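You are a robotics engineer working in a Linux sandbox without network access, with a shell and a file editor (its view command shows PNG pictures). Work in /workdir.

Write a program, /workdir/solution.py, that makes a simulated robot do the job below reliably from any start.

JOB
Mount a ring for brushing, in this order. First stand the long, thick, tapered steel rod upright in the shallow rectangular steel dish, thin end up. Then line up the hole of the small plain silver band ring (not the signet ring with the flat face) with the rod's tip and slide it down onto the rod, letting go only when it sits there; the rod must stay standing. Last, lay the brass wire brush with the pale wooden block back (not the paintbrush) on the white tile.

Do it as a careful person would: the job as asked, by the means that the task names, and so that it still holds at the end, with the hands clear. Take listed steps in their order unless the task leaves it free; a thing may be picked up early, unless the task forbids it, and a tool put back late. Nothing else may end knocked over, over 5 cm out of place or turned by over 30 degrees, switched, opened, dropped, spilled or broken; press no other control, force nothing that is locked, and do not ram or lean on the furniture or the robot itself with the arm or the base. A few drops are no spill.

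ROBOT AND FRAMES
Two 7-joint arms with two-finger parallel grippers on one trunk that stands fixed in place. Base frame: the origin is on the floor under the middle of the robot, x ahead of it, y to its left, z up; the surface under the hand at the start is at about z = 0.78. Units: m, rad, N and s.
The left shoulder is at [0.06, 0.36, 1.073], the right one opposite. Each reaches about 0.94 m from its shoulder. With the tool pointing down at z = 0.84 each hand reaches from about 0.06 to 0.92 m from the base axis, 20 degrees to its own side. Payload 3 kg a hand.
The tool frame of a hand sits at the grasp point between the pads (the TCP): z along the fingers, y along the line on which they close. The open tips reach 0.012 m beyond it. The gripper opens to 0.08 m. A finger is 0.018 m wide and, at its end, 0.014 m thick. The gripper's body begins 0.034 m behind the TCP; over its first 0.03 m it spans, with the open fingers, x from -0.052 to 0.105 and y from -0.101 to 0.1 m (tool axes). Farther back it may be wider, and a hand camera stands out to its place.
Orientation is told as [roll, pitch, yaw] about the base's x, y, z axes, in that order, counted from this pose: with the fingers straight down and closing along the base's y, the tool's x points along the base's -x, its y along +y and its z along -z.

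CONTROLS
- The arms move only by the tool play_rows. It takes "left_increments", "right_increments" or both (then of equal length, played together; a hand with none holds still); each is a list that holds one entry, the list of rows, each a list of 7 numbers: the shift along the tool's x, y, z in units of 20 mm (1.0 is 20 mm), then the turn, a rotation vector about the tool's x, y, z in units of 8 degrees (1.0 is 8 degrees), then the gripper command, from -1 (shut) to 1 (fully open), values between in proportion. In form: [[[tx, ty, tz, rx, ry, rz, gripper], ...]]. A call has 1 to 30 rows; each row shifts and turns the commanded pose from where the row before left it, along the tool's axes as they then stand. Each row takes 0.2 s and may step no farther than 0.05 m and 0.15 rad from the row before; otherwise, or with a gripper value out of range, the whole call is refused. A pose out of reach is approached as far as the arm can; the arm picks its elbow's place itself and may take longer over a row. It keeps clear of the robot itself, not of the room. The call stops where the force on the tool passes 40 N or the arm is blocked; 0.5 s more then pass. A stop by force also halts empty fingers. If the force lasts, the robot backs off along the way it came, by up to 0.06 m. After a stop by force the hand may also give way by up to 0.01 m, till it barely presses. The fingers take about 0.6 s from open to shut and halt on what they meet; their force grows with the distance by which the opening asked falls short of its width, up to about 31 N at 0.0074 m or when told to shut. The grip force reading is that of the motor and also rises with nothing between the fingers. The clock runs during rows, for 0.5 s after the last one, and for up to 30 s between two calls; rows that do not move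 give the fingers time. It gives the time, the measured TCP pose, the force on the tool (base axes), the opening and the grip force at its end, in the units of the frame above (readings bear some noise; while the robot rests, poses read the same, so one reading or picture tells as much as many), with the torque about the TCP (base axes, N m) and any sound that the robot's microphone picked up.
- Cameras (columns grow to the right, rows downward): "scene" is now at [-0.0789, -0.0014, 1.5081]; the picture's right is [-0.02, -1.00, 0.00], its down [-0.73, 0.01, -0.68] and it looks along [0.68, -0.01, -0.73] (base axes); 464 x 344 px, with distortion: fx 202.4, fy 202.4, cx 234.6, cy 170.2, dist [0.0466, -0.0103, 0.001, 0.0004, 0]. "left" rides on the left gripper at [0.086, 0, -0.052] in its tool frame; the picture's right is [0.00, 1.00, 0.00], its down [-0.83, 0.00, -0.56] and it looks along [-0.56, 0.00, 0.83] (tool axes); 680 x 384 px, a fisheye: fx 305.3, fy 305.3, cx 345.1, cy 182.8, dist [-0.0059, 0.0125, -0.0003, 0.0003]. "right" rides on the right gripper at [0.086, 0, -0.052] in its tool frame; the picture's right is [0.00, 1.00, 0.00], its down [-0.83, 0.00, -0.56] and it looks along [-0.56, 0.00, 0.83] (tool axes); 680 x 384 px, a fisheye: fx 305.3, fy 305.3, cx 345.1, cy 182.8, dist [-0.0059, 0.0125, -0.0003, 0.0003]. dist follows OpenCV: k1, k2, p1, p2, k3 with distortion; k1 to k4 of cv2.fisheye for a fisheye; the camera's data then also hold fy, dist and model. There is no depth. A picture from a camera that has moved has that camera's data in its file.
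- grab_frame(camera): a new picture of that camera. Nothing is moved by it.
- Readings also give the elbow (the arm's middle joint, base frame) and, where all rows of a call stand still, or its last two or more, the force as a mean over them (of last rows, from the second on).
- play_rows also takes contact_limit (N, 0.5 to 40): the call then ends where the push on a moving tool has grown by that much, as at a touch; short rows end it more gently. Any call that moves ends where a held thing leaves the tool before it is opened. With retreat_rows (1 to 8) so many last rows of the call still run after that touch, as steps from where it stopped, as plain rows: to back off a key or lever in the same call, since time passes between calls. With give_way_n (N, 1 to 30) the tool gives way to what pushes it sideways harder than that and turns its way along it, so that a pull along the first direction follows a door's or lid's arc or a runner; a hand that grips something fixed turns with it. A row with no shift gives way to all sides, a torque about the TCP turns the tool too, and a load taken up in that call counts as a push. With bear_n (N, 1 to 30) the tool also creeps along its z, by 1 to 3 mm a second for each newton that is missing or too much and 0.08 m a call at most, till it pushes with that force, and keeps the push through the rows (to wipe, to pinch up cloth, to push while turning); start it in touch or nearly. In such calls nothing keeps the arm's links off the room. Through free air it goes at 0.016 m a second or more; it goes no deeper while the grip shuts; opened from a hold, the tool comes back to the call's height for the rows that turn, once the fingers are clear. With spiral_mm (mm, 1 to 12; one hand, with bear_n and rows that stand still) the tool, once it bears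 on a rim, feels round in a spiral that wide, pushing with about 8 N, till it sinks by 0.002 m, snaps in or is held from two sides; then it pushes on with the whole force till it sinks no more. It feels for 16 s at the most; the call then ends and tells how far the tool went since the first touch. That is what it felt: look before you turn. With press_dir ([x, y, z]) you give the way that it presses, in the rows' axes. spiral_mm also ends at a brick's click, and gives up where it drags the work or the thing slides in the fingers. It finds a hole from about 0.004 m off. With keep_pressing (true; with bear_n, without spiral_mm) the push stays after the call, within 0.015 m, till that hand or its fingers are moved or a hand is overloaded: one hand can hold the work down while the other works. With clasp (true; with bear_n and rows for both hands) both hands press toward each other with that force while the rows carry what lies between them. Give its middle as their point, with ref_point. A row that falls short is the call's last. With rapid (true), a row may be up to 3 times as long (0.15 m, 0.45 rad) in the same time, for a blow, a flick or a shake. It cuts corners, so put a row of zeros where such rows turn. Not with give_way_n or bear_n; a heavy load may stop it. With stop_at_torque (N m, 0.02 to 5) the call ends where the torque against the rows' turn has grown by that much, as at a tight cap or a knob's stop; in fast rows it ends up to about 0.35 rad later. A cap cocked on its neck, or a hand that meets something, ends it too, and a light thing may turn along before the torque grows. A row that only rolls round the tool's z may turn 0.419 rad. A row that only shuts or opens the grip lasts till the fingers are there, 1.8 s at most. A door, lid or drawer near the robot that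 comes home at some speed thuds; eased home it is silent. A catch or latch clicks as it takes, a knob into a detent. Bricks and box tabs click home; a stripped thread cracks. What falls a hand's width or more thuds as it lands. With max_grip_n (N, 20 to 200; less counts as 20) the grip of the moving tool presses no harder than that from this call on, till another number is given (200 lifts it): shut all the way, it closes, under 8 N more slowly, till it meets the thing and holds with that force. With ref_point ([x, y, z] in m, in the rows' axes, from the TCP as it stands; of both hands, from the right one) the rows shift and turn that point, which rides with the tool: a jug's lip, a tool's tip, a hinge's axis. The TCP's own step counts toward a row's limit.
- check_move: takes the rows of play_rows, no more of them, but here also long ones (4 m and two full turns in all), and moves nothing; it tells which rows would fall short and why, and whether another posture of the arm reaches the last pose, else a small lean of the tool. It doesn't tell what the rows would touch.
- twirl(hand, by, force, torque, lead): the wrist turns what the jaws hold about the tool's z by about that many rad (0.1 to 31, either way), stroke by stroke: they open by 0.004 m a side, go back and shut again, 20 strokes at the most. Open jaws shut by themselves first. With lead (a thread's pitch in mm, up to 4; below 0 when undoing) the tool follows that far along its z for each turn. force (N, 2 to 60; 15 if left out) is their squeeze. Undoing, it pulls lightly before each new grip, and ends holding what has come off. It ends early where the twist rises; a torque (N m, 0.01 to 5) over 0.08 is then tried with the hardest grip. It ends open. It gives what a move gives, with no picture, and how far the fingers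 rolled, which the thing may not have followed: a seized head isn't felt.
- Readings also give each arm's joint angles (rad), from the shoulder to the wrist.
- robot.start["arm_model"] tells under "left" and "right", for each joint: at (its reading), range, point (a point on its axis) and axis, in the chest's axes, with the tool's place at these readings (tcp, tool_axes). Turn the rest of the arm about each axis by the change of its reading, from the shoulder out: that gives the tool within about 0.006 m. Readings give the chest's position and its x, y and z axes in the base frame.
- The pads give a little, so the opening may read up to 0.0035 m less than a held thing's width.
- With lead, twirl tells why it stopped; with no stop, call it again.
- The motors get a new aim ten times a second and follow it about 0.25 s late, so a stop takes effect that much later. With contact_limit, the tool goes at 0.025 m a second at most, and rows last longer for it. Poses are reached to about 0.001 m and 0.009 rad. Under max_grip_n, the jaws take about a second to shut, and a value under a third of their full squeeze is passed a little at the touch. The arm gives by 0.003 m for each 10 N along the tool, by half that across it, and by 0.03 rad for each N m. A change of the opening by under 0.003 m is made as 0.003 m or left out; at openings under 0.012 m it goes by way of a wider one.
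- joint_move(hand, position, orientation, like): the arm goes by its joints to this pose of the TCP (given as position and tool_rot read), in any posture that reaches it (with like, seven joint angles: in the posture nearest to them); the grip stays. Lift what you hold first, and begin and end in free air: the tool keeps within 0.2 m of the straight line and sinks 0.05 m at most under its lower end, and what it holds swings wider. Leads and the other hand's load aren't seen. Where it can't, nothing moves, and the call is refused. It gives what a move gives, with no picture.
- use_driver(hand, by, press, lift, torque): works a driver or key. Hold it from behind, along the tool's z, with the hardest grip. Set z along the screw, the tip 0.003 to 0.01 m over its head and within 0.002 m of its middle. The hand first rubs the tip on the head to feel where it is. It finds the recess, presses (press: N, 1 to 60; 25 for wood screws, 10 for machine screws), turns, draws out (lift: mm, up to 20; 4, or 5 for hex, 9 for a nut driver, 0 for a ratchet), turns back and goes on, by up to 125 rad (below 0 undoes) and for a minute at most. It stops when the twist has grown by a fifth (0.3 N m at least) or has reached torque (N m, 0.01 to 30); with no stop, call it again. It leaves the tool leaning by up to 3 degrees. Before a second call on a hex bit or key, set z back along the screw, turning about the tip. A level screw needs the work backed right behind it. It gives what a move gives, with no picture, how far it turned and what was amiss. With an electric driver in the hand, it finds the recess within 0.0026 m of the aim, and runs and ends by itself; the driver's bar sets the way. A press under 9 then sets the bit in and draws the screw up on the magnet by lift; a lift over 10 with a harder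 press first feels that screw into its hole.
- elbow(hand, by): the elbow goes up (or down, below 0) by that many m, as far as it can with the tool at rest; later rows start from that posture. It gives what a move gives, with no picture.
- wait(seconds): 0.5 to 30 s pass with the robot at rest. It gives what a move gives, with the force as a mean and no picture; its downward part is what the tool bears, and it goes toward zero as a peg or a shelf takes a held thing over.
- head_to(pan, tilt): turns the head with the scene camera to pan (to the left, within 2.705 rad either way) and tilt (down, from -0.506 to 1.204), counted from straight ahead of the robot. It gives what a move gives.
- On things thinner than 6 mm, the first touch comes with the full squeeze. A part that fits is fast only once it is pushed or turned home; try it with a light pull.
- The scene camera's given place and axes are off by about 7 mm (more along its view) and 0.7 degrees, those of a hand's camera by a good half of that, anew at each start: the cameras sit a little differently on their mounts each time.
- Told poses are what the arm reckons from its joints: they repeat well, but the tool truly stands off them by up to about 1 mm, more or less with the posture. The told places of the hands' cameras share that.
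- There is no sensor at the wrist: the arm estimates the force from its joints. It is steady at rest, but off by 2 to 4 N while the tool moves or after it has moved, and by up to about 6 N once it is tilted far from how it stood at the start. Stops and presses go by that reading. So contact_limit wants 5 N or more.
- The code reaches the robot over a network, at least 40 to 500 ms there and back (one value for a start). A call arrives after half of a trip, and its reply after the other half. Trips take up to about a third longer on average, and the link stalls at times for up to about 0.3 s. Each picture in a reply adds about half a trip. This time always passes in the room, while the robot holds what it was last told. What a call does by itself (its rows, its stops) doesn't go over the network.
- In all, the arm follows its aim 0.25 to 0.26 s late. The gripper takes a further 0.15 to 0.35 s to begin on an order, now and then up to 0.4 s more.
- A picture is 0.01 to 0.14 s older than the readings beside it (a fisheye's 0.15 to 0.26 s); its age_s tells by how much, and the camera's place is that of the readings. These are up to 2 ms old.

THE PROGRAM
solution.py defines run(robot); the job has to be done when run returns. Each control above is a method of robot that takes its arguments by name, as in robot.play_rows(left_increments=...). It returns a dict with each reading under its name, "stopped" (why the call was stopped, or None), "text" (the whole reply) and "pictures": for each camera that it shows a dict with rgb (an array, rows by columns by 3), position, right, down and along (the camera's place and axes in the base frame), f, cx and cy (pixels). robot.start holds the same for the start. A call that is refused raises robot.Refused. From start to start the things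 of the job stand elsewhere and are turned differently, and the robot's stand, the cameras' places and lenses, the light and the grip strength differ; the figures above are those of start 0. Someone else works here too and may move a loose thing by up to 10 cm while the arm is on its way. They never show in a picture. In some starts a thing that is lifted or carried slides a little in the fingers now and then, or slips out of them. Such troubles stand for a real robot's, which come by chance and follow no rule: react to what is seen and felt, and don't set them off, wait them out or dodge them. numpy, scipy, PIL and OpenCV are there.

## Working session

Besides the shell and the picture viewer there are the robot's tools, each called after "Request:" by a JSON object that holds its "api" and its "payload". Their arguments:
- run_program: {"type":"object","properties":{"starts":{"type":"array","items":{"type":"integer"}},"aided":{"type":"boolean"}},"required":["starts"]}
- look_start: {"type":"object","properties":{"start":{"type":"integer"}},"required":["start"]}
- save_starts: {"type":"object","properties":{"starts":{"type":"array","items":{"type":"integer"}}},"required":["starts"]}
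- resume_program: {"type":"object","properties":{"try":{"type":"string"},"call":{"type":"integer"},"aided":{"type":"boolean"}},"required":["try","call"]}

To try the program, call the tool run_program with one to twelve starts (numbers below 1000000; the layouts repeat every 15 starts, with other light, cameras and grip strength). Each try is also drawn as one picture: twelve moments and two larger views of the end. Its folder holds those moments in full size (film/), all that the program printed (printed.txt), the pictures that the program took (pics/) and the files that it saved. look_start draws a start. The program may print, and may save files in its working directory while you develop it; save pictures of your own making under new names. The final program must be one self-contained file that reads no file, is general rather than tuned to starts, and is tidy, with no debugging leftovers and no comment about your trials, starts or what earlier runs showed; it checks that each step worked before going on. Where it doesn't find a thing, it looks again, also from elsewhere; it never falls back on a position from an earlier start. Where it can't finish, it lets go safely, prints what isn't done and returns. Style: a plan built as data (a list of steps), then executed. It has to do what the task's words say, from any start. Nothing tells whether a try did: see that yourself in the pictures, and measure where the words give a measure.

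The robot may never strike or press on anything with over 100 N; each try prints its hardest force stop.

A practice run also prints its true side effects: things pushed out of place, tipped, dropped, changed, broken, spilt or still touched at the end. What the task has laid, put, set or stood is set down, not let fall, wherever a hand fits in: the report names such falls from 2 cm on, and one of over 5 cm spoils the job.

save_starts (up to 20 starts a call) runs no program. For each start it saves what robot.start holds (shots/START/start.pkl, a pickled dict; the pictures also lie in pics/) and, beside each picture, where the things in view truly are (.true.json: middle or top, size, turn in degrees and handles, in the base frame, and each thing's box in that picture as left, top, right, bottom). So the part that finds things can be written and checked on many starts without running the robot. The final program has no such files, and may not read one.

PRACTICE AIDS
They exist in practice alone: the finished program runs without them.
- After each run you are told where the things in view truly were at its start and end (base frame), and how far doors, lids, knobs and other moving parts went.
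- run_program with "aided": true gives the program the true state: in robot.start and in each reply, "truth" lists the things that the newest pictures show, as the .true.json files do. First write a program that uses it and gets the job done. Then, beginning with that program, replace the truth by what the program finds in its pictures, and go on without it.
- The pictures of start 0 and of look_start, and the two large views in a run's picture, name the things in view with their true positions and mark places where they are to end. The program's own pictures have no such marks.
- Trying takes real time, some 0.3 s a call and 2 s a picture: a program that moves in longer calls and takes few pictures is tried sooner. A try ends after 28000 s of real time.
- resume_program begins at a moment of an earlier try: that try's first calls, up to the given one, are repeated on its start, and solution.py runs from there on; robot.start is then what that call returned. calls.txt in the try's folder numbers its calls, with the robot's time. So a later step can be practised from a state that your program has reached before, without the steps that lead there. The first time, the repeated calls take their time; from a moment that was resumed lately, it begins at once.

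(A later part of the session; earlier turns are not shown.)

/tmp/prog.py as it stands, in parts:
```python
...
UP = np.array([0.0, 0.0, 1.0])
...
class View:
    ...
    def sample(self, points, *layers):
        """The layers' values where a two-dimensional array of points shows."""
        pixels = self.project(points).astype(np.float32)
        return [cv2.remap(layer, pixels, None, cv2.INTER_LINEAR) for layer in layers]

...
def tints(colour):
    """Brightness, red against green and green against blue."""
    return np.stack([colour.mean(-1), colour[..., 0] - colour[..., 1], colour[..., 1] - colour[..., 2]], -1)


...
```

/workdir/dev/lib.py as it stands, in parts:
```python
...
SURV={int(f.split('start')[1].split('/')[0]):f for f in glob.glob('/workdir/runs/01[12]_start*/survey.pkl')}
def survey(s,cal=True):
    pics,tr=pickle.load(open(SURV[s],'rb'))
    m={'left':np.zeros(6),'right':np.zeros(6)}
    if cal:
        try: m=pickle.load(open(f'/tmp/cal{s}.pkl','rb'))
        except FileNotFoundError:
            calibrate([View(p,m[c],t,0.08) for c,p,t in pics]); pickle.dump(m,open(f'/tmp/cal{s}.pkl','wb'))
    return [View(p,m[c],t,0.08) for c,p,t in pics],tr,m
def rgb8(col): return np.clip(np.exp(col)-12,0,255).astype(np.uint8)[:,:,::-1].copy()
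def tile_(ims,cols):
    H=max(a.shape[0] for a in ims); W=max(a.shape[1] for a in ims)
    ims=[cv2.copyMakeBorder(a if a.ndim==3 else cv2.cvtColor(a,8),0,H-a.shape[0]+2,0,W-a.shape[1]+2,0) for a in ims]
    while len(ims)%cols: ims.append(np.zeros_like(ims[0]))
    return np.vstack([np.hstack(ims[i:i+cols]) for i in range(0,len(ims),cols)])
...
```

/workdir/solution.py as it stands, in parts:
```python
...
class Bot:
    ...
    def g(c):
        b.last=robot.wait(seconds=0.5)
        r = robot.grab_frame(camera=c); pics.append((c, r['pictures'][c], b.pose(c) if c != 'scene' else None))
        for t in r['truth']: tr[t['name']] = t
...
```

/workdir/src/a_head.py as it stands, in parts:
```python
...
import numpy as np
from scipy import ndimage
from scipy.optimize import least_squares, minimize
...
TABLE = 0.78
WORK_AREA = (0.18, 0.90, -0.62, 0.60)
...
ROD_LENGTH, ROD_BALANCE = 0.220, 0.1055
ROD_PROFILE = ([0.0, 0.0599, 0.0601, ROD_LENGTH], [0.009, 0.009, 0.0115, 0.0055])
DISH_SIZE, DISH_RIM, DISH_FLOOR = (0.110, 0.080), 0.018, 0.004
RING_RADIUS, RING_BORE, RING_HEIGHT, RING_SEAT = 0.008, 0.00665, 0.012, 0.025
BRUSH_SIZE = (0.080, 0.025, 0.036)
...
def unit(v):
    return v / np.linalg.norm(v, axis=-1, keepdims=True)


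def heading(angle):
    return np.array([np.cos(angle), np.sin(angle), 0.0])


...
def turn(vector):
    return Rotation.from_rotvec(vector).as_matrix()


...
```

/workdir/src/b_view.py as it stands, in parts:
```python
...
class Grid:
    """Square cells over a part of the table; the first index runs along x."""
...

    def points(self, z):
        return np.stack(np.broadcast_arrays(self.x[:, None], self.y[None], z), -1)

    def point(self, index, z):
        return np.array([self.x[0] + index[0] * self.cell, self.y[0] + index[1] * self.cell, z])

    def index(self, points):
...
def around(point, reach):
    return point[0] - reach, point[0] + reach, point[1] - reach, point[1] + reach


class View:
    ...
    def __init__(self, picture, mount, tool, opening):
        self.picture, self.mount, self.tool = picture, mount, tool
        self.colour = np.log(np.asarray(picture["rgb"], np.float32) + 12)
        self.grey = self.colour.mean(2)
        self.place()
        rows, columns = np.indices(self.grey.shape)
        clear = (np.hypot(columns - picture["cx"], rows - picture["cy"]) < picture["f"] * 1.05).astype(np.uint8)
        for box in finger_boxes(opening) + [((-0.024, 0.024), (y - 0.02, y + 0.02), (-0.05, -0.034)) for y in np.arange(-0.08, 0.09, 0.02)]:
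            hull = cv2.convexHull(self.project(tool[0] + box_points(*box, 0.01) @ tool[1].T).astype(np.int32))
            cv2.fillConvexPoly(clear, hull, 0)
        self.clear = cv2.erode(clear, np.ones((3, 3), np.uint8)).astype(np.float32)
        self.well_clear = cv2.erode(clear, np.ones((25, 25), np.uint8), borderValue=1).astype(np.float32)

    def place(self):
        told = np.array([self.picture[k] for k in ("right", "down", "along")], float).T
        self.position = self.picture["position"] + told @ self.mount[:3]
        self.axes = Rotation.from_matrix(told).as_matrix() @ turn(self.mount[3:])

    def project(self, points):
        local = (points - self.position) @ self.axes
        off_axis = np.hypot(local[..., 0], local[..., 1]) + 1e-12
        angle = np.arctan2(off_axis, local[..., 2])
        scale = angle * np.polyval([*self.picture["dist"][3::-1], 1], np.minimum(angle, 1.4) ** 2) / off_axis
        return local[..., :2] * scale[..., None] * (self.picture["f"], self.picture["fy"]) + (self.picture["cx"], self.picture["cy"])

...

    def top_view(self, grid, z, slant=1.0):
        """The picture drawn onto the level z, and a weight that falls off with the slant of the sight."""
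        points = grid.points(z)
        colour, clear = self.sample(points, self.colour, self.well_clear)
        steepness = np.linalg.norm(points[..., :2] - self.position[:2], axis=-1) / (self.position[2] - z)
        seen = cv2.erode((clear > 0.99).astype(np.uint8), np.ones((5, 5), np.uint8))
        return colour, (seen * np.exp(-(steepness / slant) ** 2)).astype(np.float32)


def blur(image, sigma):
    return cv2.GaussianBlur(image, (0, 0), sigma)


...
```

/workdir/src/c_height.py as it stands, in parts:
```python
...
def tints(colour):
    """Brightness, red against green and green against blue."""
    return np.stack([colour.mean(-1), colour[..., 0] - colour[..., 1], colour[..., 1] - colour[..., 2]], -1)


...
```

View /tmp/m.png

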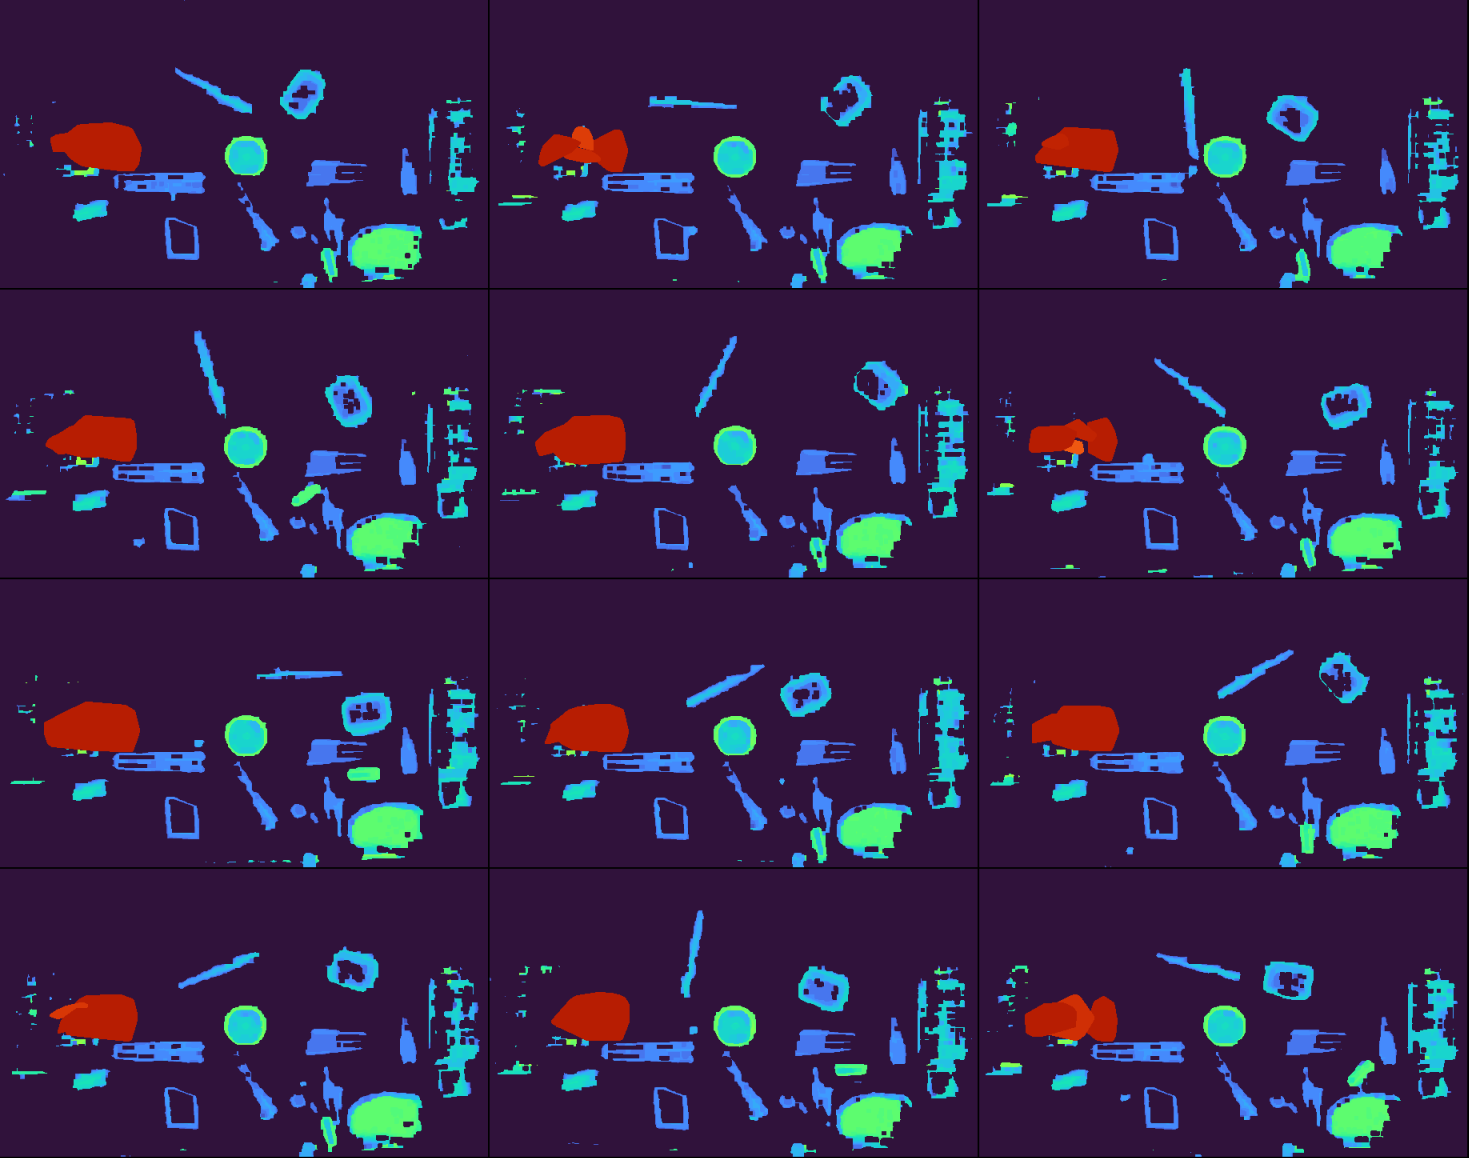

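View /tmp/n.png

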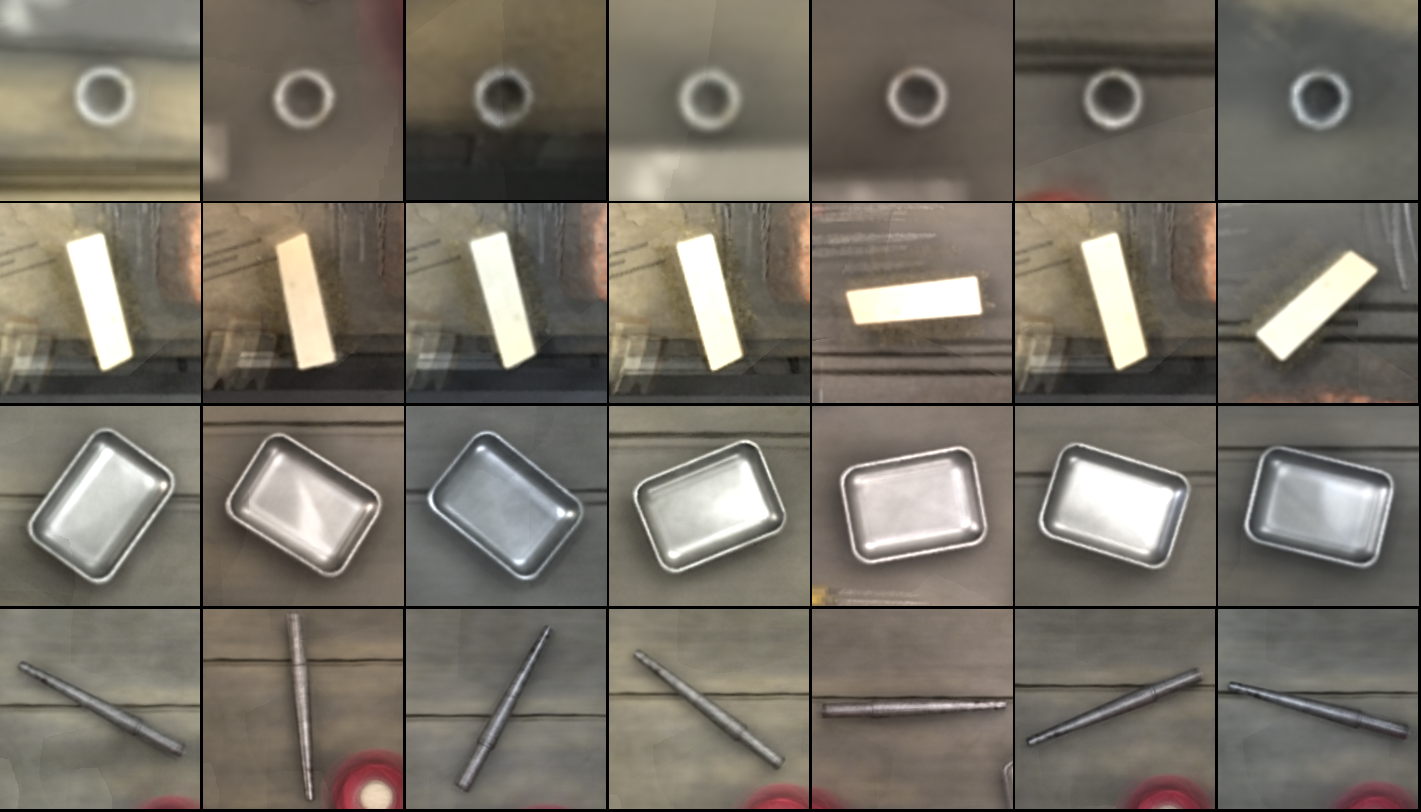

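```bash
cd /workdir; cat > src/d_find.py <<'E'


# ---------------------------------------------------------------- finding things on the table

def cues(views, grid, z):
    """Maps of what the views show at the level z: thin bright lines, bright patches, edge directions, strong colour."""
    mm = 0.001 / grid.cell
    total, weights = 0, 0
    for view in views:
        colour, weight = view.top_view(grid, z, 0.8)
        if weight.max() < 1e-3:
            continue
        grey = blur(colour.mean(2), 0.5 * mm)
        slope = np.gradient(blur(grey, 0.5 * mm), axis=0) * mm + 1j * np.gradient(blur(grey, 0.5 * mm), axis=1) * mm
        hue = blur(tints(colour)[..., 1:], 2 * mm) - view.table_tints[1:]
        maps = np.array([np.tanh((grey - blur(grey, 2 * mm)) / 0.06), np.tanh((grey - blur(grey, 6 * mm)) / 0.12),
                         slope ** 2 / (np.abs(slope) ** 2 + 0.04 ** 2), np.clip(np.linalg.norm(hue, axis=2) / 0.15 - 0.5, 0, 1)], np.complex64)
        total, weights = total + maps * weight, weights + weight
    return total / (weights + 1e-3) if np.ndim(weights) else np.zeros((4,) + grid.shape, np.complex64)


LINE, PATCH, EDGE, COLOUR = range(4)


def outline(length, width, corner, grow=0.0):
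    """Points, as complex numbers, evenly along a rounded rectangle, and their outward normals."""
    normals = np.exp(1j * np.linspace(0, 2 * np.pi, 65)[:-1] + 0.05j)
    points = np.sign(normals.real) * (length / 2 - corner) + 1j * np.sign(normals.imag) * (width / 2 - corner) + (corner + grow) * normals
    points, normals = np.append(points, points[0]), np.append(normals, normals[0])
    way = np.append(0, np.cumsum(np.abs(np.diff(points))))
    stops = np.arange(0, way[-1], 0.001)
    return np.interp(stops, way, points), np.interp(stops, way, normals)


@dataclass
class Shape:
    """How a thing looks from above: the height of its outline, and groups of (cue, points, weights)."""
    name: str
    height: float
    marks: list
    symmetry: float
    least_score: float

    @property
    def reach(self):
        return max(np.abs(points).max() for _, points, _ in self.marks)

    def turned(self, yaw):
        for cue, points, weights in self.marks:
            yield cue, points * np.exp(1j * yaw), np.ones(len(points)) * weights * np.exp(-2j * yaw * (cue == EDGE)) / len(points)


def rim_marks(length, width, corner):
    return [(LINE, outline(length, width, corner, grow)[0], weight) for grow, weight in ((0, 0.7), (-0.003, -0.35), (0.003, -0.35))]


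def block_marks(length, width):
    points, normals = outline(length, width, 0.004)
    return [(EDGE, points, 0.5 * np.conj(normals) ** 2), (PATCH, outline(length, width, 0.004, -0.003)[0], 0.3),
            (PATCH, outline(length, width, 0.004, 0.003)[0], -0.3)]


def rod_marks():
    """The rod lies along x, with its thin end ahead and its point of balance at the origin."""
    along = np.arange(0.001, ROD_LENGTH, 0.002)
    radius, across = np.interp(along, *ROD_PROFILE), np.linspace(-0.004, 0.004, 5) * 1j
    along = along - ROD_BALANCE
    return [(EDGE, np.append(along + 1j * radius, along - 1j * radius), -0.9),
            (EDGE, np.append(along + 1j * (radius + 0.005), along - 1j * (radius + 0.005)), 0.4),
            (EDGE, np.append(2 * across - ROD_BALANCE, across + ROD_LENGTH - ROD_BALANCE), 0.25), (COLOUR, along + 0j, -1.0)]


ROD = Shape("rod", 0.009, rod_marks(), 2 * np.pi, 0.3)
DISH = Shape("dish", DISH_RIM, rim_marks(DISH_SIZE[0] - 0.002, DISH_SIZE[1] - 0.002, 0.013), np.pi, 0.3)
RING = Shape("ring", RING_HEIGHT, rim_marks(0.0146, 0.0146, 0.0073), 0.01, 0.3)
BRUSH = Shape("brush", BRUSH_SIZE[2], block_marks(0.078, 0.022), np.pi, 0.3)


@dataclass
class Found:
    place: np.ndarray
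    yaw: float
    score: float


def locate(shape, views, area, floor=TABLE):
    """The best place and turn for a shape with its middle in the area."""
    z, pad = floor + shape.height, shape.reach + 0.012
    coarse = Grid(np.add(area, (-pad, pad, -pad, pad)), 0.001)
    shrink = 1 if shape.reach < 0.02 else 2
    maps = cues(views, coarse, z)
    maps = [cv2.resize(blur(np.dstack([m.real, m.imag]), 0.6 * shrink), None, fx=1 / shrink, fy=1 / shrink, interpolation=cv2.INTER_NEAREST) for m in maps]
    cell = coarse.cell * shrink
    half = int(pad / cell)
    size = [cv2.getOptimalDFTSize(n) for n in maps[0].shape[:2]]
    spectra = {cue: np.conj(fft.fft2(maps[cue][..., 0] - 1j * maps[cue][..., 1], size)) for cue, _, _ in shape.marks}
    best, best_yaw = -1, 0
    for yaw in np.arange(0, shape.symmetry, 0.005 / shape.reach):
        kernels = {cue: np.zeros(size, np.complex64) for cue in spectra}
        for cue, points, weights in shape.turned(yaw):
            np.add.at(kernels[cue], (np.rint(points.real / cell).astype(int), np.rint(points.imag / cell).astype(int)), weights)
        score = fft.fft2(sum(spectra[cue] * fft.fft2(kernels[cue]) for cue in spectra)).real / np.prod(size)
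        score = score[half:maps[0].shape[0] - half, half:maps[0].shape[1] - half]
        best, best_yaw = np.maximum(best, score), np.where(score > best, yaw, best_yaw)
    peaks = np.argwhere(best == ndimage.maximum_filter(best, int(0.02 / cell)))
    guesses = [(coarse.point((peak + half) * shrink, z), best_yaw[tuple(peak)]) for peak in sorted(peaks, key=lambda p: -best[tuple(p)])[:4]]
    return sorted((refine(shape, views, *guess) for guess in guesses), key=lambda found: -found.score)


def refine(shape, views, place, yaw):
    grid = Grid(around(place, shape.reach + 0.02), 0.0005)
    maps = cues(views, grid, place[2])

    def misfit(x):
        total = 0
        for cue, points, weights in shape.turned(x[2] / shape.reach):
            index = grid.index(np.column_stack([points.real + x[0], points.imag + x[1]]))
            total -= (ndimage.map_coordinates(maps[cue], index, order=1) @ weights).real
        return total

    starts = [np.append(place[:2] + flip * 0.009 * heading(yaw)[:2], (yaw + flip * np.pi) * shape.reach) for flip in range(1 + (shape is ROD))]
    fit = min((descend(misfit, start, 0.002) for start in starts), key=lambda result: result.fun)
    return Found(np.append(fit.x[:2], place[2]), fit.x[2] / shape.reach, -fit.fun)


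def descend(misfit, start, step):
    simplex = np.vstack([start, start + np.eye(len(start)) * step])
    return minimize(misfit, start, method="Nelder-Mead", options={"initial_simplex": simplex, "xatol": 3e-5, "fatol": 1e-4})
E
python3 - <<'E'
s=open('src/a_head.py').read()
s=s.replace("from scipy import ndimage","from scipy import fft, ndimage"); open('src/a_head.py','w').write(s)
s=open('src/b_view.py').read()
s=s.replace("""borderValue=1).astype(np.float32)
""","""borderValue=1).astype(np.float32)
        self.table_tints = np.median(tints(self.colour[40:240:4, 140:540:4]), axis=(0, 1))
"""); open('src/b_view.py','w').write(s)
E
cat > /tmp/t.py <<'E'
import sys; sys.path.insert(0,'/workdir/dev')
from lib import *
for s in sorted(SURV):
    V,tr,m=survey(s); out=f'{s}'; t0=time.time()
    for sh,n in ((ROD,'ring mandrel'),(DISH,'steel dish'),(RING,'plain band ring'),(BRUSH,'brass wire brush')):
        F=locate(sh,V,WORK_AREA); f=F[0]; c=np.array(tr[n]['centre']); yaw=np.radians(tr[n]['yaw'])
        if sh is ROD: yaw+=np.pi; c=c-0.0045*heading(yaw)
        other=[g.score for g in F if np.linalg.norm(g.place-f.place)>0.03]+[0]
        dy=(f.yaw-yaw+sh.symmetry/2)%sh.symmetry-sh.symmetry/2
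        out+=' | %s %.1f %.1f %.0f s%.2f/%.2f'%(sh.name,*((f.place-c)[:2]*1000),np.degrees(dy),f.score,other[0])
    print(out,'t%.0f'%(time.time()-t0),flush=True)
E
python3 /tmp/t.py
```

```text
15 | rod 1.1 -1.4 -0 s0.42/0.40 | dish 0.1 -1.9 0 s1.21/0.00 | ring 1.5 -1.7 0 s1.14/0.57 | brush 0.7 -0.4 0 s0.97/0.60 t30
16 | rod -434.0 -484.0 -175 s0.44/0.41 | dish 0.2 -0.3 -0 s1.14/0.00 | ring 0.8 0.2 -0 s1.17/0.59 | brush 1.2 0.5 0 s1.00/0.58 t30
17 | rod -428.9 -499.3 -92 s0.43/0.42 | dish 0.7 -0.5 0 s1.20/0.00 | ring 0.7 -0.5 -0 s1.25/0.57 | brush 0.1 -0.6 0 s0.95/0.58 t29
18 | rod -2.1 0.0 -1 s0.51/0.42 | dish -1.5 1.5 0 s1.14/0.00 | ring 0.1 0.0 0 s1.15/0.50 | brush -0.9 0.3 0 s0.97/0.60 t31
19 | rod 2.1 -0.3 -1 s0.44/0.41 | dish 0.3 0.4 0 s1.23/0.00 | ring 1.0 0.3 0 s1.03/0.58 | brush 2.0 1.4 0 s0.98/0.58 t29
20 | rod -466.2 -492.1 38 s0.44/0.41 | dish -0.7 -0.4 -0 s1.18/0.00 | ring 0.4 -0.4 -0 s1.15/0.57 | brush 0.7 -0.6 0 s0.97/0.58 t27
21 | rod 6.2 -2.5 -1 s0.43/0.41 | dish 0.3 -1.2 0 s1.28/0.00 | ring 1.1 -1.4 -0 s1.26/0.57 | brush 0.3 -2.2 -0 s0.98/0.58 t29
22 | rod -0.0 -2.5 -0 s0.43/0.43 | dish -0.5 0.2 -0 s1.19/0.00 | ring -0.0 -0.0 -0 s1.25/0.55 | brush 0.5 -0.3 0 s0.99/0.58 t28
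23 | rod -175.6 -381.2 57 s0.39/0.38 | dish -0.7 0.9 -0 s1.22/0.00 | ring -0.1 -0.2 0 s1.07/0.55 | brush 0.9 1.0 -0 s0.99/0.58 t28
24 | rod -0.2 0.3 -0 s0.45/0.38 | dish 0.1 0.7 -0 s1.21/0.00 | ring 0.8 0.1 0 s1.19/0.56 | brush 1.3 0.0 0 s0.98/0.58 t29
25 | rod -492.3 -512.6 104 s0.39/0.38 | dish -1.2 0.6 1 s1.14/0.00 | ring -0.4 -0.3 -0 s1.12/0.52 | brush -1.0 1.9 0 s0.99/0.57 t29
26 | rod -0.5 -0.6 0 s0.48/0.41 | dish -0.8 -1.0 -0 s1.20/0.00 | ring 0.5 -0.9 0 s1.23/0.53 | brush -0.7 0.6 0 s0.97/0.59 t30
29 | rod 0.2 -0.9 -0 s0.50/0.43 | dish 0.0 -1.1 0 s1.27/0.00 | ring 0.7 -0.8 -0 s1.06/0.56 | brush 1.2 -0.4 0 s0.98/0.58 t30
```

```bash
cd /workdir; cat > /tmp/t.py <<'E'
import sys; sys.path.insert(0,'/workdir/dev')
from lib import *
np.set_printoptions(precision=2,suppress=True,linewidth=200)
offs=np.arange(-5,7)*0.001; print(offs*1000)
R={0:[],1:[],2:[]}; ends=[]
for s in sorted(SURV):
    V,tr,m=survey(s); t=tr['ring mandrel']; yaw=np.radians(t['yaw'])+np.pi; c=np.array(t['centre'])-0.0045*heading(yaw)
    f=refine(ROD,V,np.append(c[:2],0.789),yaw); g=Grid(around(c,0.15),0.0005); M=cues(V,g,0.789)
    al=np.arange(0.001,0.22,0.002); r=np.interp(al,*ROD_PROFILE); al=al-ROD_BALANCE
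    def val(cue,p,w=1):
        p=p*np.exp(1j*f.yaw); return (ndimage.map_coordinates(M[cue],g.index(np.column_stack([p.real+f.place[0],p.imag+f.place[1]])),order=1)*w).real.mean()
    for cue in R: R[cue].append([val(cue,np.append(al+1j*(r+o),al-1j*(r+o)),-np.exp(-2j*f.yaw) if cue==2 else 1) for o in offs])
    ac=np.linspace(-.004,.004,5)*1j
    ends.append([[val(cue,np.append(2*ac-ROD_BALANCE-o,ac+.22-ROD_BALANCE+o),np.exp(-2j*f.yaw) if cue==2 else 1) for o in offs] for cue in R])
for c in R: print(c,np.mean(R[c],0),'\n ',np.std(R[c],0))
print(np.mean(ends,0)); print(np.std(ends,0))
E
python3 /tmp/t.py
```

```text
[-5. -4. -3. -2. -1.  0.  1.  2.  3.  4.  5.  6.]
0 [ 0.08 -0.12 -0.36 -0.53 -0.57 -0.33  0.04  0.19  0.18  0.12  0.08  0.07] 
  [0.06 0.1  0.18 0.21 0.2  0.09 0.14 0.17 0.15 0.1  0.06 0.04]
1 [ 0.1  -0.15 -0.41 -0.59 -0.68 -0.66 -0.44 -0.24 -0.13 -0.06  0.01  0.07] 
  [0.11 0.14 0.19 0.22 0.21 0.15 0.11 0.16 0.19 0.18 0.17 0.15]
2 [0.64 0.64 0.58 0.49 0.55 0.64 0.59 0.43 0.28 0.23 0.21 0.19] 
  [0.05 0.06 0.07 0.05 0.04 0.05 0.06 0.04 0.03 0.04 0.04 0.05]
[[-0.08 -0.12 -0.19 -0.23 -0.26 -0.22 -0.09  0.04  0.1   0.12  0.09  0.06]
 [-0.1  -0.16 -0.22 -0.27 -0.3  -0.3  -0.22 -0.1   0.    0.07  0.11  0.13]
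 [-0.49 -0.47 -0.44 -0.33 -0.12  0.09  0.17  0.16  0.11  0.05  0.03  0.02]]
[[0.06 0.05 0.06 0.07 0.1  0.13 0.13 0.12 0.13 0.12 0.08 0.05]
 [0.1  0.09 0.09 0.09 0.09 0.1  0.12 0.11 0.13 0.14 0.13 0.11]
 [0.09 0.09 0.1  0.11 0.09 0.07 0.1  0.13 0.14 0.13 0.13 0.11]]
```

```bash
cd /workdir; python3 - <<'E'
s=open('src/b_view.py').read()
a=s.index("    def top_view"); b=s.index("def blur")
s=s[:a]+'''    def top_view(self, grid, z, slant=1.0):
        """The picture drawn onto the level z, and a weight that falls off with the slant of the sight."""
        points = grid.point(np.indices(np.array(grid.shape) // 8 + 2) * 8, z)
        steepness = np.linalg.norm(points[..., :2] - self.position[:2], axis=-1) / (self.position[2] - z)
        pixels, weight = (cv2.warpAffine(np.float32(layer), np.eye(2, 3) * 8, grid.shape[::-1])
                          for layer in (self.project(points), np.exp(-(steepness / slant) ** 2)))
        seen = cv2.erode(cv2.remap(self.well_clear, pixels, None, cv2.INTER_NEAREST), np.ones((5, 5), np.uint8))
        return cv2.remap(self.colour, pixels, None, cv2.INTER_LINEAR), seen * weight


'''+s[b:]
s=s.replace('''    def points(self, z):
        return np.stack(np.broadcast_arrays(self.x[:, None], self.y[None], z), -1)

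    def point(self, index, z):
        return np.array([self.x[0] + index[0] * self.cell, self.y[0] + index[1] * self.cell, z])
''','''    def point(self, index, z):
        return np.stack(np.broadcast_arrays(self.x[0] + index[0] * self.cell, self.y[0] + index[1] * self.cell, z), -1)
''')
open('src/b_view.py','w').write(s)
s=open('src/c_height.py').read()
s=s.replace("return np.stack([colour.mean(-1), colour[..., 0] - colour[..., 1], colour[..., 1] - colour[..., 2]], -1)","return cv2.transform(colour, np.array([[1 / 3, 1 / 3, 1 / 3], [1, -1, 0], [0, 1, -1]]))")
open('src/c_height.py','w').write(s)
s=open('src/d_find.py').read()
a=s.index("def cues"); b=s.index("LINE, PATCH")
s=s[:a]+'''def cues(views, grid, z):
    """Maps of what the views show at the level z: thin bright lines, bright patches, edge directions, strong colour."""
    mm = 0.001 / grid.cell
    total = np.zeros((6,) + grid.shape, np.float32)
    for view in views:
        colour, weight = view.top_view(grid, z, 0.8)
        if weight.max() < 0.02:
            continue
        grey, red, yellow = cv2.split(blur(tints(colour), 0.5 * mm))
        along_x, along_y = np.gradient(blur(grey, 0.5 * mm), 1 / mm)
        energy = along_x ** 2 + along_y ** 2 + 0.04 ** 2
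        hue = cv2.magnitude(*(blur(tint, 2 * mm) - float(bare) for tint, bare in zip((red, yellow), view.table_tints[1:])))
        for sum_, layer in zip(total, (np.tanh((grey - blur(grey, 2 * mm)) / 0.06), np.tanh((grey - blur(grey, 6 * mm)) / 0.12),
                                       (along_x ** 2 - along_y ** 2) / energy, 2 * along_x * along_y / energy, np.clip(hue / 0.15 - 0.5, 0, 1), 1)):
            sum_ += layer * weight
    line, patch, edge_real, edge_imaginary, colour = total[:5] / (total[5] + 0.01)
    return [line, patch, edge_real + 1j * edge_imaginary, colour]


'''+s[b:]
a=s.index("def rod_marks"); b=s.index("ROD = Shape")
s=s[:a]+'''def rod_marks():
    """The rod lies along x, with its thin end ahead and its point of balance at the origin."""
    along = np.arange(0.001, ROD_LENGTH, 0.002)
    radius, axis, across = np.interp(along, *ROD_PROFILE), along - ROD_BALANCE + 0j, np.linspace(-0.004, 0.004, 5) * 1j

    def sides(grow):
        return np.append(axis + 1j * (radius + grow), axis - 1j * (radius + grow))

    def ends(grow):
        return np.append(1.7 * across - ROD_BALANCE - grow, across + ROD_LENGTH - ROD_BALANCE + grow)

    return [(EDGE, sides(0), -0.6), (EDGE, axis, -0.3), (EDGE, sides(0.0045), 0.8), (LINE, sides(-0.0013), -0.35), (LINE, sides(0.0023), 0.35),
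            (EDGE, ends(-0.003), -0.15), (EDGE, ends(0.0005), 0.15), (PATCH, ends(-0.0015), -0.15), (PATCH, ends(0.003), 0.15), (COLOUR, axis, -1.0)]


'''+s[b:]
s=s.replace("np.complex64)\n        for cue","np.complex64)\n        for cue")
s=s.replace("    maps = cues(views, coarse, z)\n    maps = [cv2.resize(blur(np.dstack([m.real, m.imag]), 0.6 * shrink), None, fx=1 / shrink, fy=1 / shrink, interpolation=cv2.INTER_NEAREST) for m in maps]\n",
"    maps = [ndimage.gaussian_filter(m, 0.6 * shrink)[::shrink, ::shrink] for m in cues(views, coarse, z)]\n")
s=s.replace("np.conj(fft.fft2(maps[cue][..., 0] - 1j * maps[cue][..., 1], size))","np.conj(fft.fft2(np.conj(maps[cue]), size))").replace("maps[0].shape[:2]","maps[0].shape")
open('src/d_find.py','w').write(s)
E
cat > dev/t_find.py <<'E'
import sys; sys.path.insert(0,'/workdir/dev')
from lib import *
for s in sorted(SURV):
    V,tr,m=survey(s); out=f'{s}'
    for sh,n in ((ROD,'ring mandrel'),(DISH,'steel dish'),(RING,'plain band ring'),(BRUSH,'brass wire brush')):
        if sh.name not in sys.argv[1]: continue
        t0=time.time()
        F=locate(sh,V,WORK_AREA); f=F[0]; c=np.array(tr[n]['centre']); yaw=np.radians(tr[n]['yaw'])
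        if sh is ROD: yaw+=np.pi; c=c-0.0045*heading(yaw)
        other=[g for g in F if np.linalg.norm(g.place-f.place)>0.03]+[Found(np.zeros(3),0,0)]
        dy=(f.yaw-yaw+sh.symmetry/2)%sh.symmetry-sh.symmetry/2
        e=turn(-yaw*UP)@(f.place-c)
        out+=' | %s %.1f %.1f %.0f s%.2f/%.2f %s t%.0f'%(sh.name,*(e[:2]*1000),np.degrees(dy),f.score,other[0].score,other[0].place[:2].round(2),time.time()-t0)
    print(out,flush=True)
E
python3 dev/t_find.py rod,ring
```

```text
15 | rod 265.4 470.1 26 s0.55/0.54 [ 0.38 -0.38] t6 | ring -1.2 -2.0 0 s1.14/0.56 [ 0.44 -0.57] t1
16 | rod -0.5 0.0 0 s0.76/0.51 [ 0.38 -0.34] t6 | ring 0.0 0.9 -0 s1.16/0.58 [ 0.44 -0.57] t1
17 | rod 1.7 -0.1 1 s0.66/0.51 [ 0.38 -0.34] t5 | ring 0.7 -0.4 -0 s1.25/0.56 [ 0.44 -0.57] t1
18 | rod 6.8 0.2 -178 s0.53/0.52 [ 0.38 -0.34] t5 | ring 0.0 -0.1 0 s1.14/0.49 [ 0.44 -0.57] t1
19 | rod 0.4 0.8 -0 s0.82/0.51 [ 0.38 -0.34] t6 | ring 0.9 0.3 -0 s1.02/0.57 [ 0.44 -0.57] t1
20 | rod -488.2 -40.9 38 s0.52/0.51 [0.37 0.52] t6 | ring 0.4 -0.4 -0 s1.14/0.56 [ 0.44 -0.57] t1
21 | rod 11.4 5.8 177 s0.62/0.57 [0.38 0.52] t6 | ring -1.7 0.7 -0 s1.26/0.56 [ 0.44 -0.57] t1
22 | rod -1.5 -0.5 -1 s0.87/0.51 [0.37 0.52] t6 | ring -0.1 -0.0 -0 s1.25/0.54 [ 0.44 -0.57] t1
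23 | rod -0.5 0.2 -0 s0.89/0.52 [ 0.38 -0.34] t5 | ring -0.2 0.1 0 s1.07/0.54 [ 0.44 -0.57] t1
24 | rod 1.2 -0.7 -0 s0.87/0.51 [ 0.38 -0.34] t5 | ring -0.4 -0.7 0 s1.18/0.56 [ 0.44 -0.57] t1
25 | rod -0.6 -0.1 -0 s0.61/0.54 [ 0.66 -0.03] t5 | ring -0.5 0.0 0 s1.12/0.52 [ 0.44 -0.57] t1
26 | rod -1.3 0.3 1 s0.91/0.51 [0.37 0.52] t6 | ring -1.0 0.2 -0 s1.23/0.53 [ 0.44 -0.57] t1
29 | rod 0.6 -0.2 -0 s0.72/0.53 [0.37 0.52] t6 | ring -1.1 0.3 -0 s1.05/0.55 [ 0.44 -0.57] t1
```

```bash
cd /workdir; cat > src/e_fit.py <<'E'


# ---------------------------------------------------------------- measuring the rod and the ring in space

def rod_silhouette(view, base, axis, span=(0.0, ROD_LENGTH)):
    """Points on the rod's outline as the view sees it, their outward directions, and the weights of the sides and ends."""
    along = np.linspace(*span, 60)[:, None]
    radius = np.interp(along, *ROD_PROFILE)
    sight = base - view.position
    away = sight - axis * (sight @ axis)
    distance = np.linalg.norm(away)
    away, side = away / distance, np.cross(axis, away / distance)
    sine = np.minimum(radius / distance, 0.9)
    outward = [way * side * np.sqrt(1 - sine ** 2) - away * sine for way in (1, -1)]
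    points = [base + along * axis + radius * out for out in outward]
    arc = np.linspace(-1.1, 1.1, 9)[:, None]
    for end, way in ((0.0, -1), (ROD_LENGTH, 1)):
        if end in span:
            radial = side * np.sin(arc) - away * np.cos(arc) * np.sign(way * (sight @ axis + end))
            points.append(base + end * axis + np.interp(end, *ROD_PROFILE) * radial)
            outward.append(unit(radial + way * axis * np.cos(arc)))
    return np.vstack(points), np.vstack(outward), np.append(np.ones(120), np.full(9 * (len(points) - 2), 2.0))


def across_outline(view, points, outward, offsets):
    """The picture's brightness at some pixel offsets across an outline, and where the outline is in sight."""
    pixels = view.project(points)
    ahead = np.gradient(pixels, axis=0)
    normal = view.project(points + 2e-4 * outward) - pixels
    return pixels, unit(normal)


def edge_strength(view, points, outward, sharpness=1.0):
    """How well edges in the picture bound a body at these points, from -1 to 1, and which of the points are in sight."""
    pixels = view.project(points)
    normal = unit(view.project(points + 2e-4 * outward) - pixels)
    probes = np.float32([pixels, pixels + 3.5 * sharpness * normal])
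    slopes = cv2.remap(view.slopes(sharpness), probes, None, cv2.INTER_LINEAR)
    energy = (slopes ** 2).sum(-1)
    strength = (2 * (slopes * normal).sum(-1) ** 2 - energy) / (energy + (0.06 / sharpness) ** 2)
    return strength[0] - 0.6 * strength[1], cv2.remap(view.clear, probes, None, cv2.INTER_LINEAR).min(0)


def rod_score(views, base, axis, span=(0.0, ROD_LENGTH), sharpness=1.0):
    total, weights = 0.0, 0.0
    for view in views:
        points, outward, weight = rod_silhouette(view, base, axis, span)
        strength, seen = edge_strength(view, points, outward, sharpness)
        weight = weight * seen * (0.1 / np.linalg.norm(points - view.position, axis=1)) ** 2
        total, weights = total + strength @ weight, weights + weight.sum()
    return total / (weights + 1.0)


def lying_rod(place, yaw):
    """The base and axis of a rod that lies on its cone."""
    axis = unit(heading(yaw) - 0.0375 * UP)
    return place - ROD_BALANCE * axis, axis


def fit_lying_rod(views, place, yaw):
    """Fits the rod's outline near a guess, trying its thin end either way."""
    views = sorted(views, key=lambda view: np.linalg.norm(view.position - place))[:8]
    fits = []
    for flip in (0, 1):
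        def misfit(x, sharpness=1.0):
            return -rod_score(views, *lying_rod(np.append(x[:2], place[2]), x[2] / 0.1), sharpness=sharpness)

        starts = [np.append((place + (0.009 * flip + shift) * heading(yaw))[:2], 0.1 * (yaw + flip * np.pi)) for shift in np.arange(-0.03, 0.031, 0.002)]
        for _ in range(2):
            fit = descend(misfit, min(starts, key=misfit), 0.0015)
            starts = [fit.x + shift * heading(fit.x[2] / 0.1) for shift in np.arange(-0.02, 0.021, 0.002)]
        fits.append(Found(np.append(fit.x[:2], place[2]), fit.x[2] / 0.1, -fit.fun))
    return fits
E
python3 - <<'E'
s=open('src/b_view.py').read()
s=s.replace('''    def place(self):''','''    def slopes(self, sigma):
        if sigma not in self.cache:
            self.cache[sigma] = np.dstack(np.gradient(blur(self.grey, 0.7 * sigma))[::-1])
        return self.cache[sigma]

    def place(self):''').replace("self.picture, self.mount, self.tool = picture, mount, tool","self.picture, self.mount, self.tool, self.cache = picture, mount, tool, {}")
open('src/b_view.py','w').write(s)
s=open('src/e_fit.py').read()
a=s.index("def across_outline"); b=s.index("def edge_strength"); s=s[:a]+s[b:]
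open('src/e_fit.py','w').write(s)
E
cat > /tmp/t.py <<'E'
import sys; sys.path.insert(0,'/workdir/dev')
from lib import *
for s in sorted(SURV):
    V,tr,m=survey(s); t=tr['ring mandrel']; yaw=np.radians(t['yaw'])+np.pi; c=np.array(t['centre'])-0.0045*heading(yaw); c[2]=0.7898
    t0=time.time(); F=fit_lying_rod(V,c+[.002,.002,0],yaw+0.02); out=f'{s} '
    for f in F: out+=' %s %.1f s%.3f |'%((turn(-yaw*UP)@(f.place-c)*1000)[:2].round(1),np.degrees(f.yaw-yaw),f.score)
    for p,y in (([0.38,-0.34,.7898],np.pi/2),([0.454,0.199,.7898],np.pi/2),([0.428,0.199,.7898],np.radians(87)),([0.672,0.3,.7898],np.pi/2)):
        out+=' %.2f'%max(f.score for f in fit_lying_rod(V,np.array(p),y))
    print(out,round(time.time()-t0))
E
python3 /tmp/t.py
```

```text
15  [-1.2 -1.6] -0.4 s0.464 | [ 9.2 -1.8] 182.9 s0.260 | 0.20 0.42 0.31 0.21 4
16  [-0.6  0.3] 0.3 s0.458 | [10.   3.6] 180.0 s0.216 | 0.19 0.43 0.34 0.26 4
17  [-36.9  -2.3] 1.5 s0.285 | [10.2 -2.4] 181.4 s0.256 | 0.20 0.43 0.35 0.25 4
18  [-1.2  1.4] 0.8 s0.426 | [7.2 1.3] 182.7 s0.297 | 0.19 0.35 0.30 0.24 4
19  [0.1 0.6] -0.2 s0.510 | [7.6 6. ] 181.3 s0.285 | 0.19 0.38 0.31 0.26 4
20  [ 0.2 -0. ] 0.4 s0.448 | [-30.2  -0. ] 180.0 s0.253 | 0.19 0.43 0.34 0.23 4
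21  [1.7 2.8] 1.8 s0.325 | [9.7 0.3] 181.8 s0.320 | 0.21 0.38 0.33 0.26 4
22  [-14.3  -0.3] -0.3 s0.398 | [15.4  5. ] 180.8 s0.273 | 0.20 0.39 0.33 0.27 4
23  [-0.9  0.3] 0.3 s0.542 | [-19.7   1. ] 182.5 s0.186 | 0.21 0.41 0.33 0.25 4
24  [ 0.8 -0.1] -0.3 s0.499 | [6.9 0.5] 183.3 s0.271 | 0.19 0.36 0.33 0.26 4
25  [-1.   0.1] 0.5 s0.387 | [7.9 0.5] 181.7 s0.295 | 0.22 0.43 0.32 0.21 4
26  [24.5 -0.9] 2.0 s0.251 | [ 8.9 -0.5] 182.6 s0.315 | 0.17 0.43 0.34 0.27 4
29  [ 0.2 -0.2] -0.4 s0.438 | [8.8 0.7] 182.3 s0.264 | 0.19 0.41 0.34 0.25 4
```

```bash
cd /workdir; cat > /tmp/t.py <<'E'
import sys; sys.path.insert(0,'/workdir/dev')
from lib import *
ims=[]
for s in (21,26,17):
    V,tr,m=survey(s); t=tr['ring mandrel']; yaw=np.radians(t['yaw'])+np.pi; c=np.array(t['centre']); c[2]=0.7898
    a,b=np.meshgrid(np.arange(-.13,.13,.0005),np.arange(-.025,.025,.0005)); P=c+a[...,None]*heading(yaw)+b[...,None]*heading(yaw+np.pi/2)
    col=[]
    for v in sorted(V,key=lambda v:np.linalg.norm(v.position-c))[:8]:
        col.append(rgb8(v.sample(P,v.colour)[0]+0.4))
    ims.append(np.vstack(col))
cv2.imwrite('/tmp/m.png',tile_(ims,3))
E
python3 /tmp/t.py
```

```text
(no output)
```

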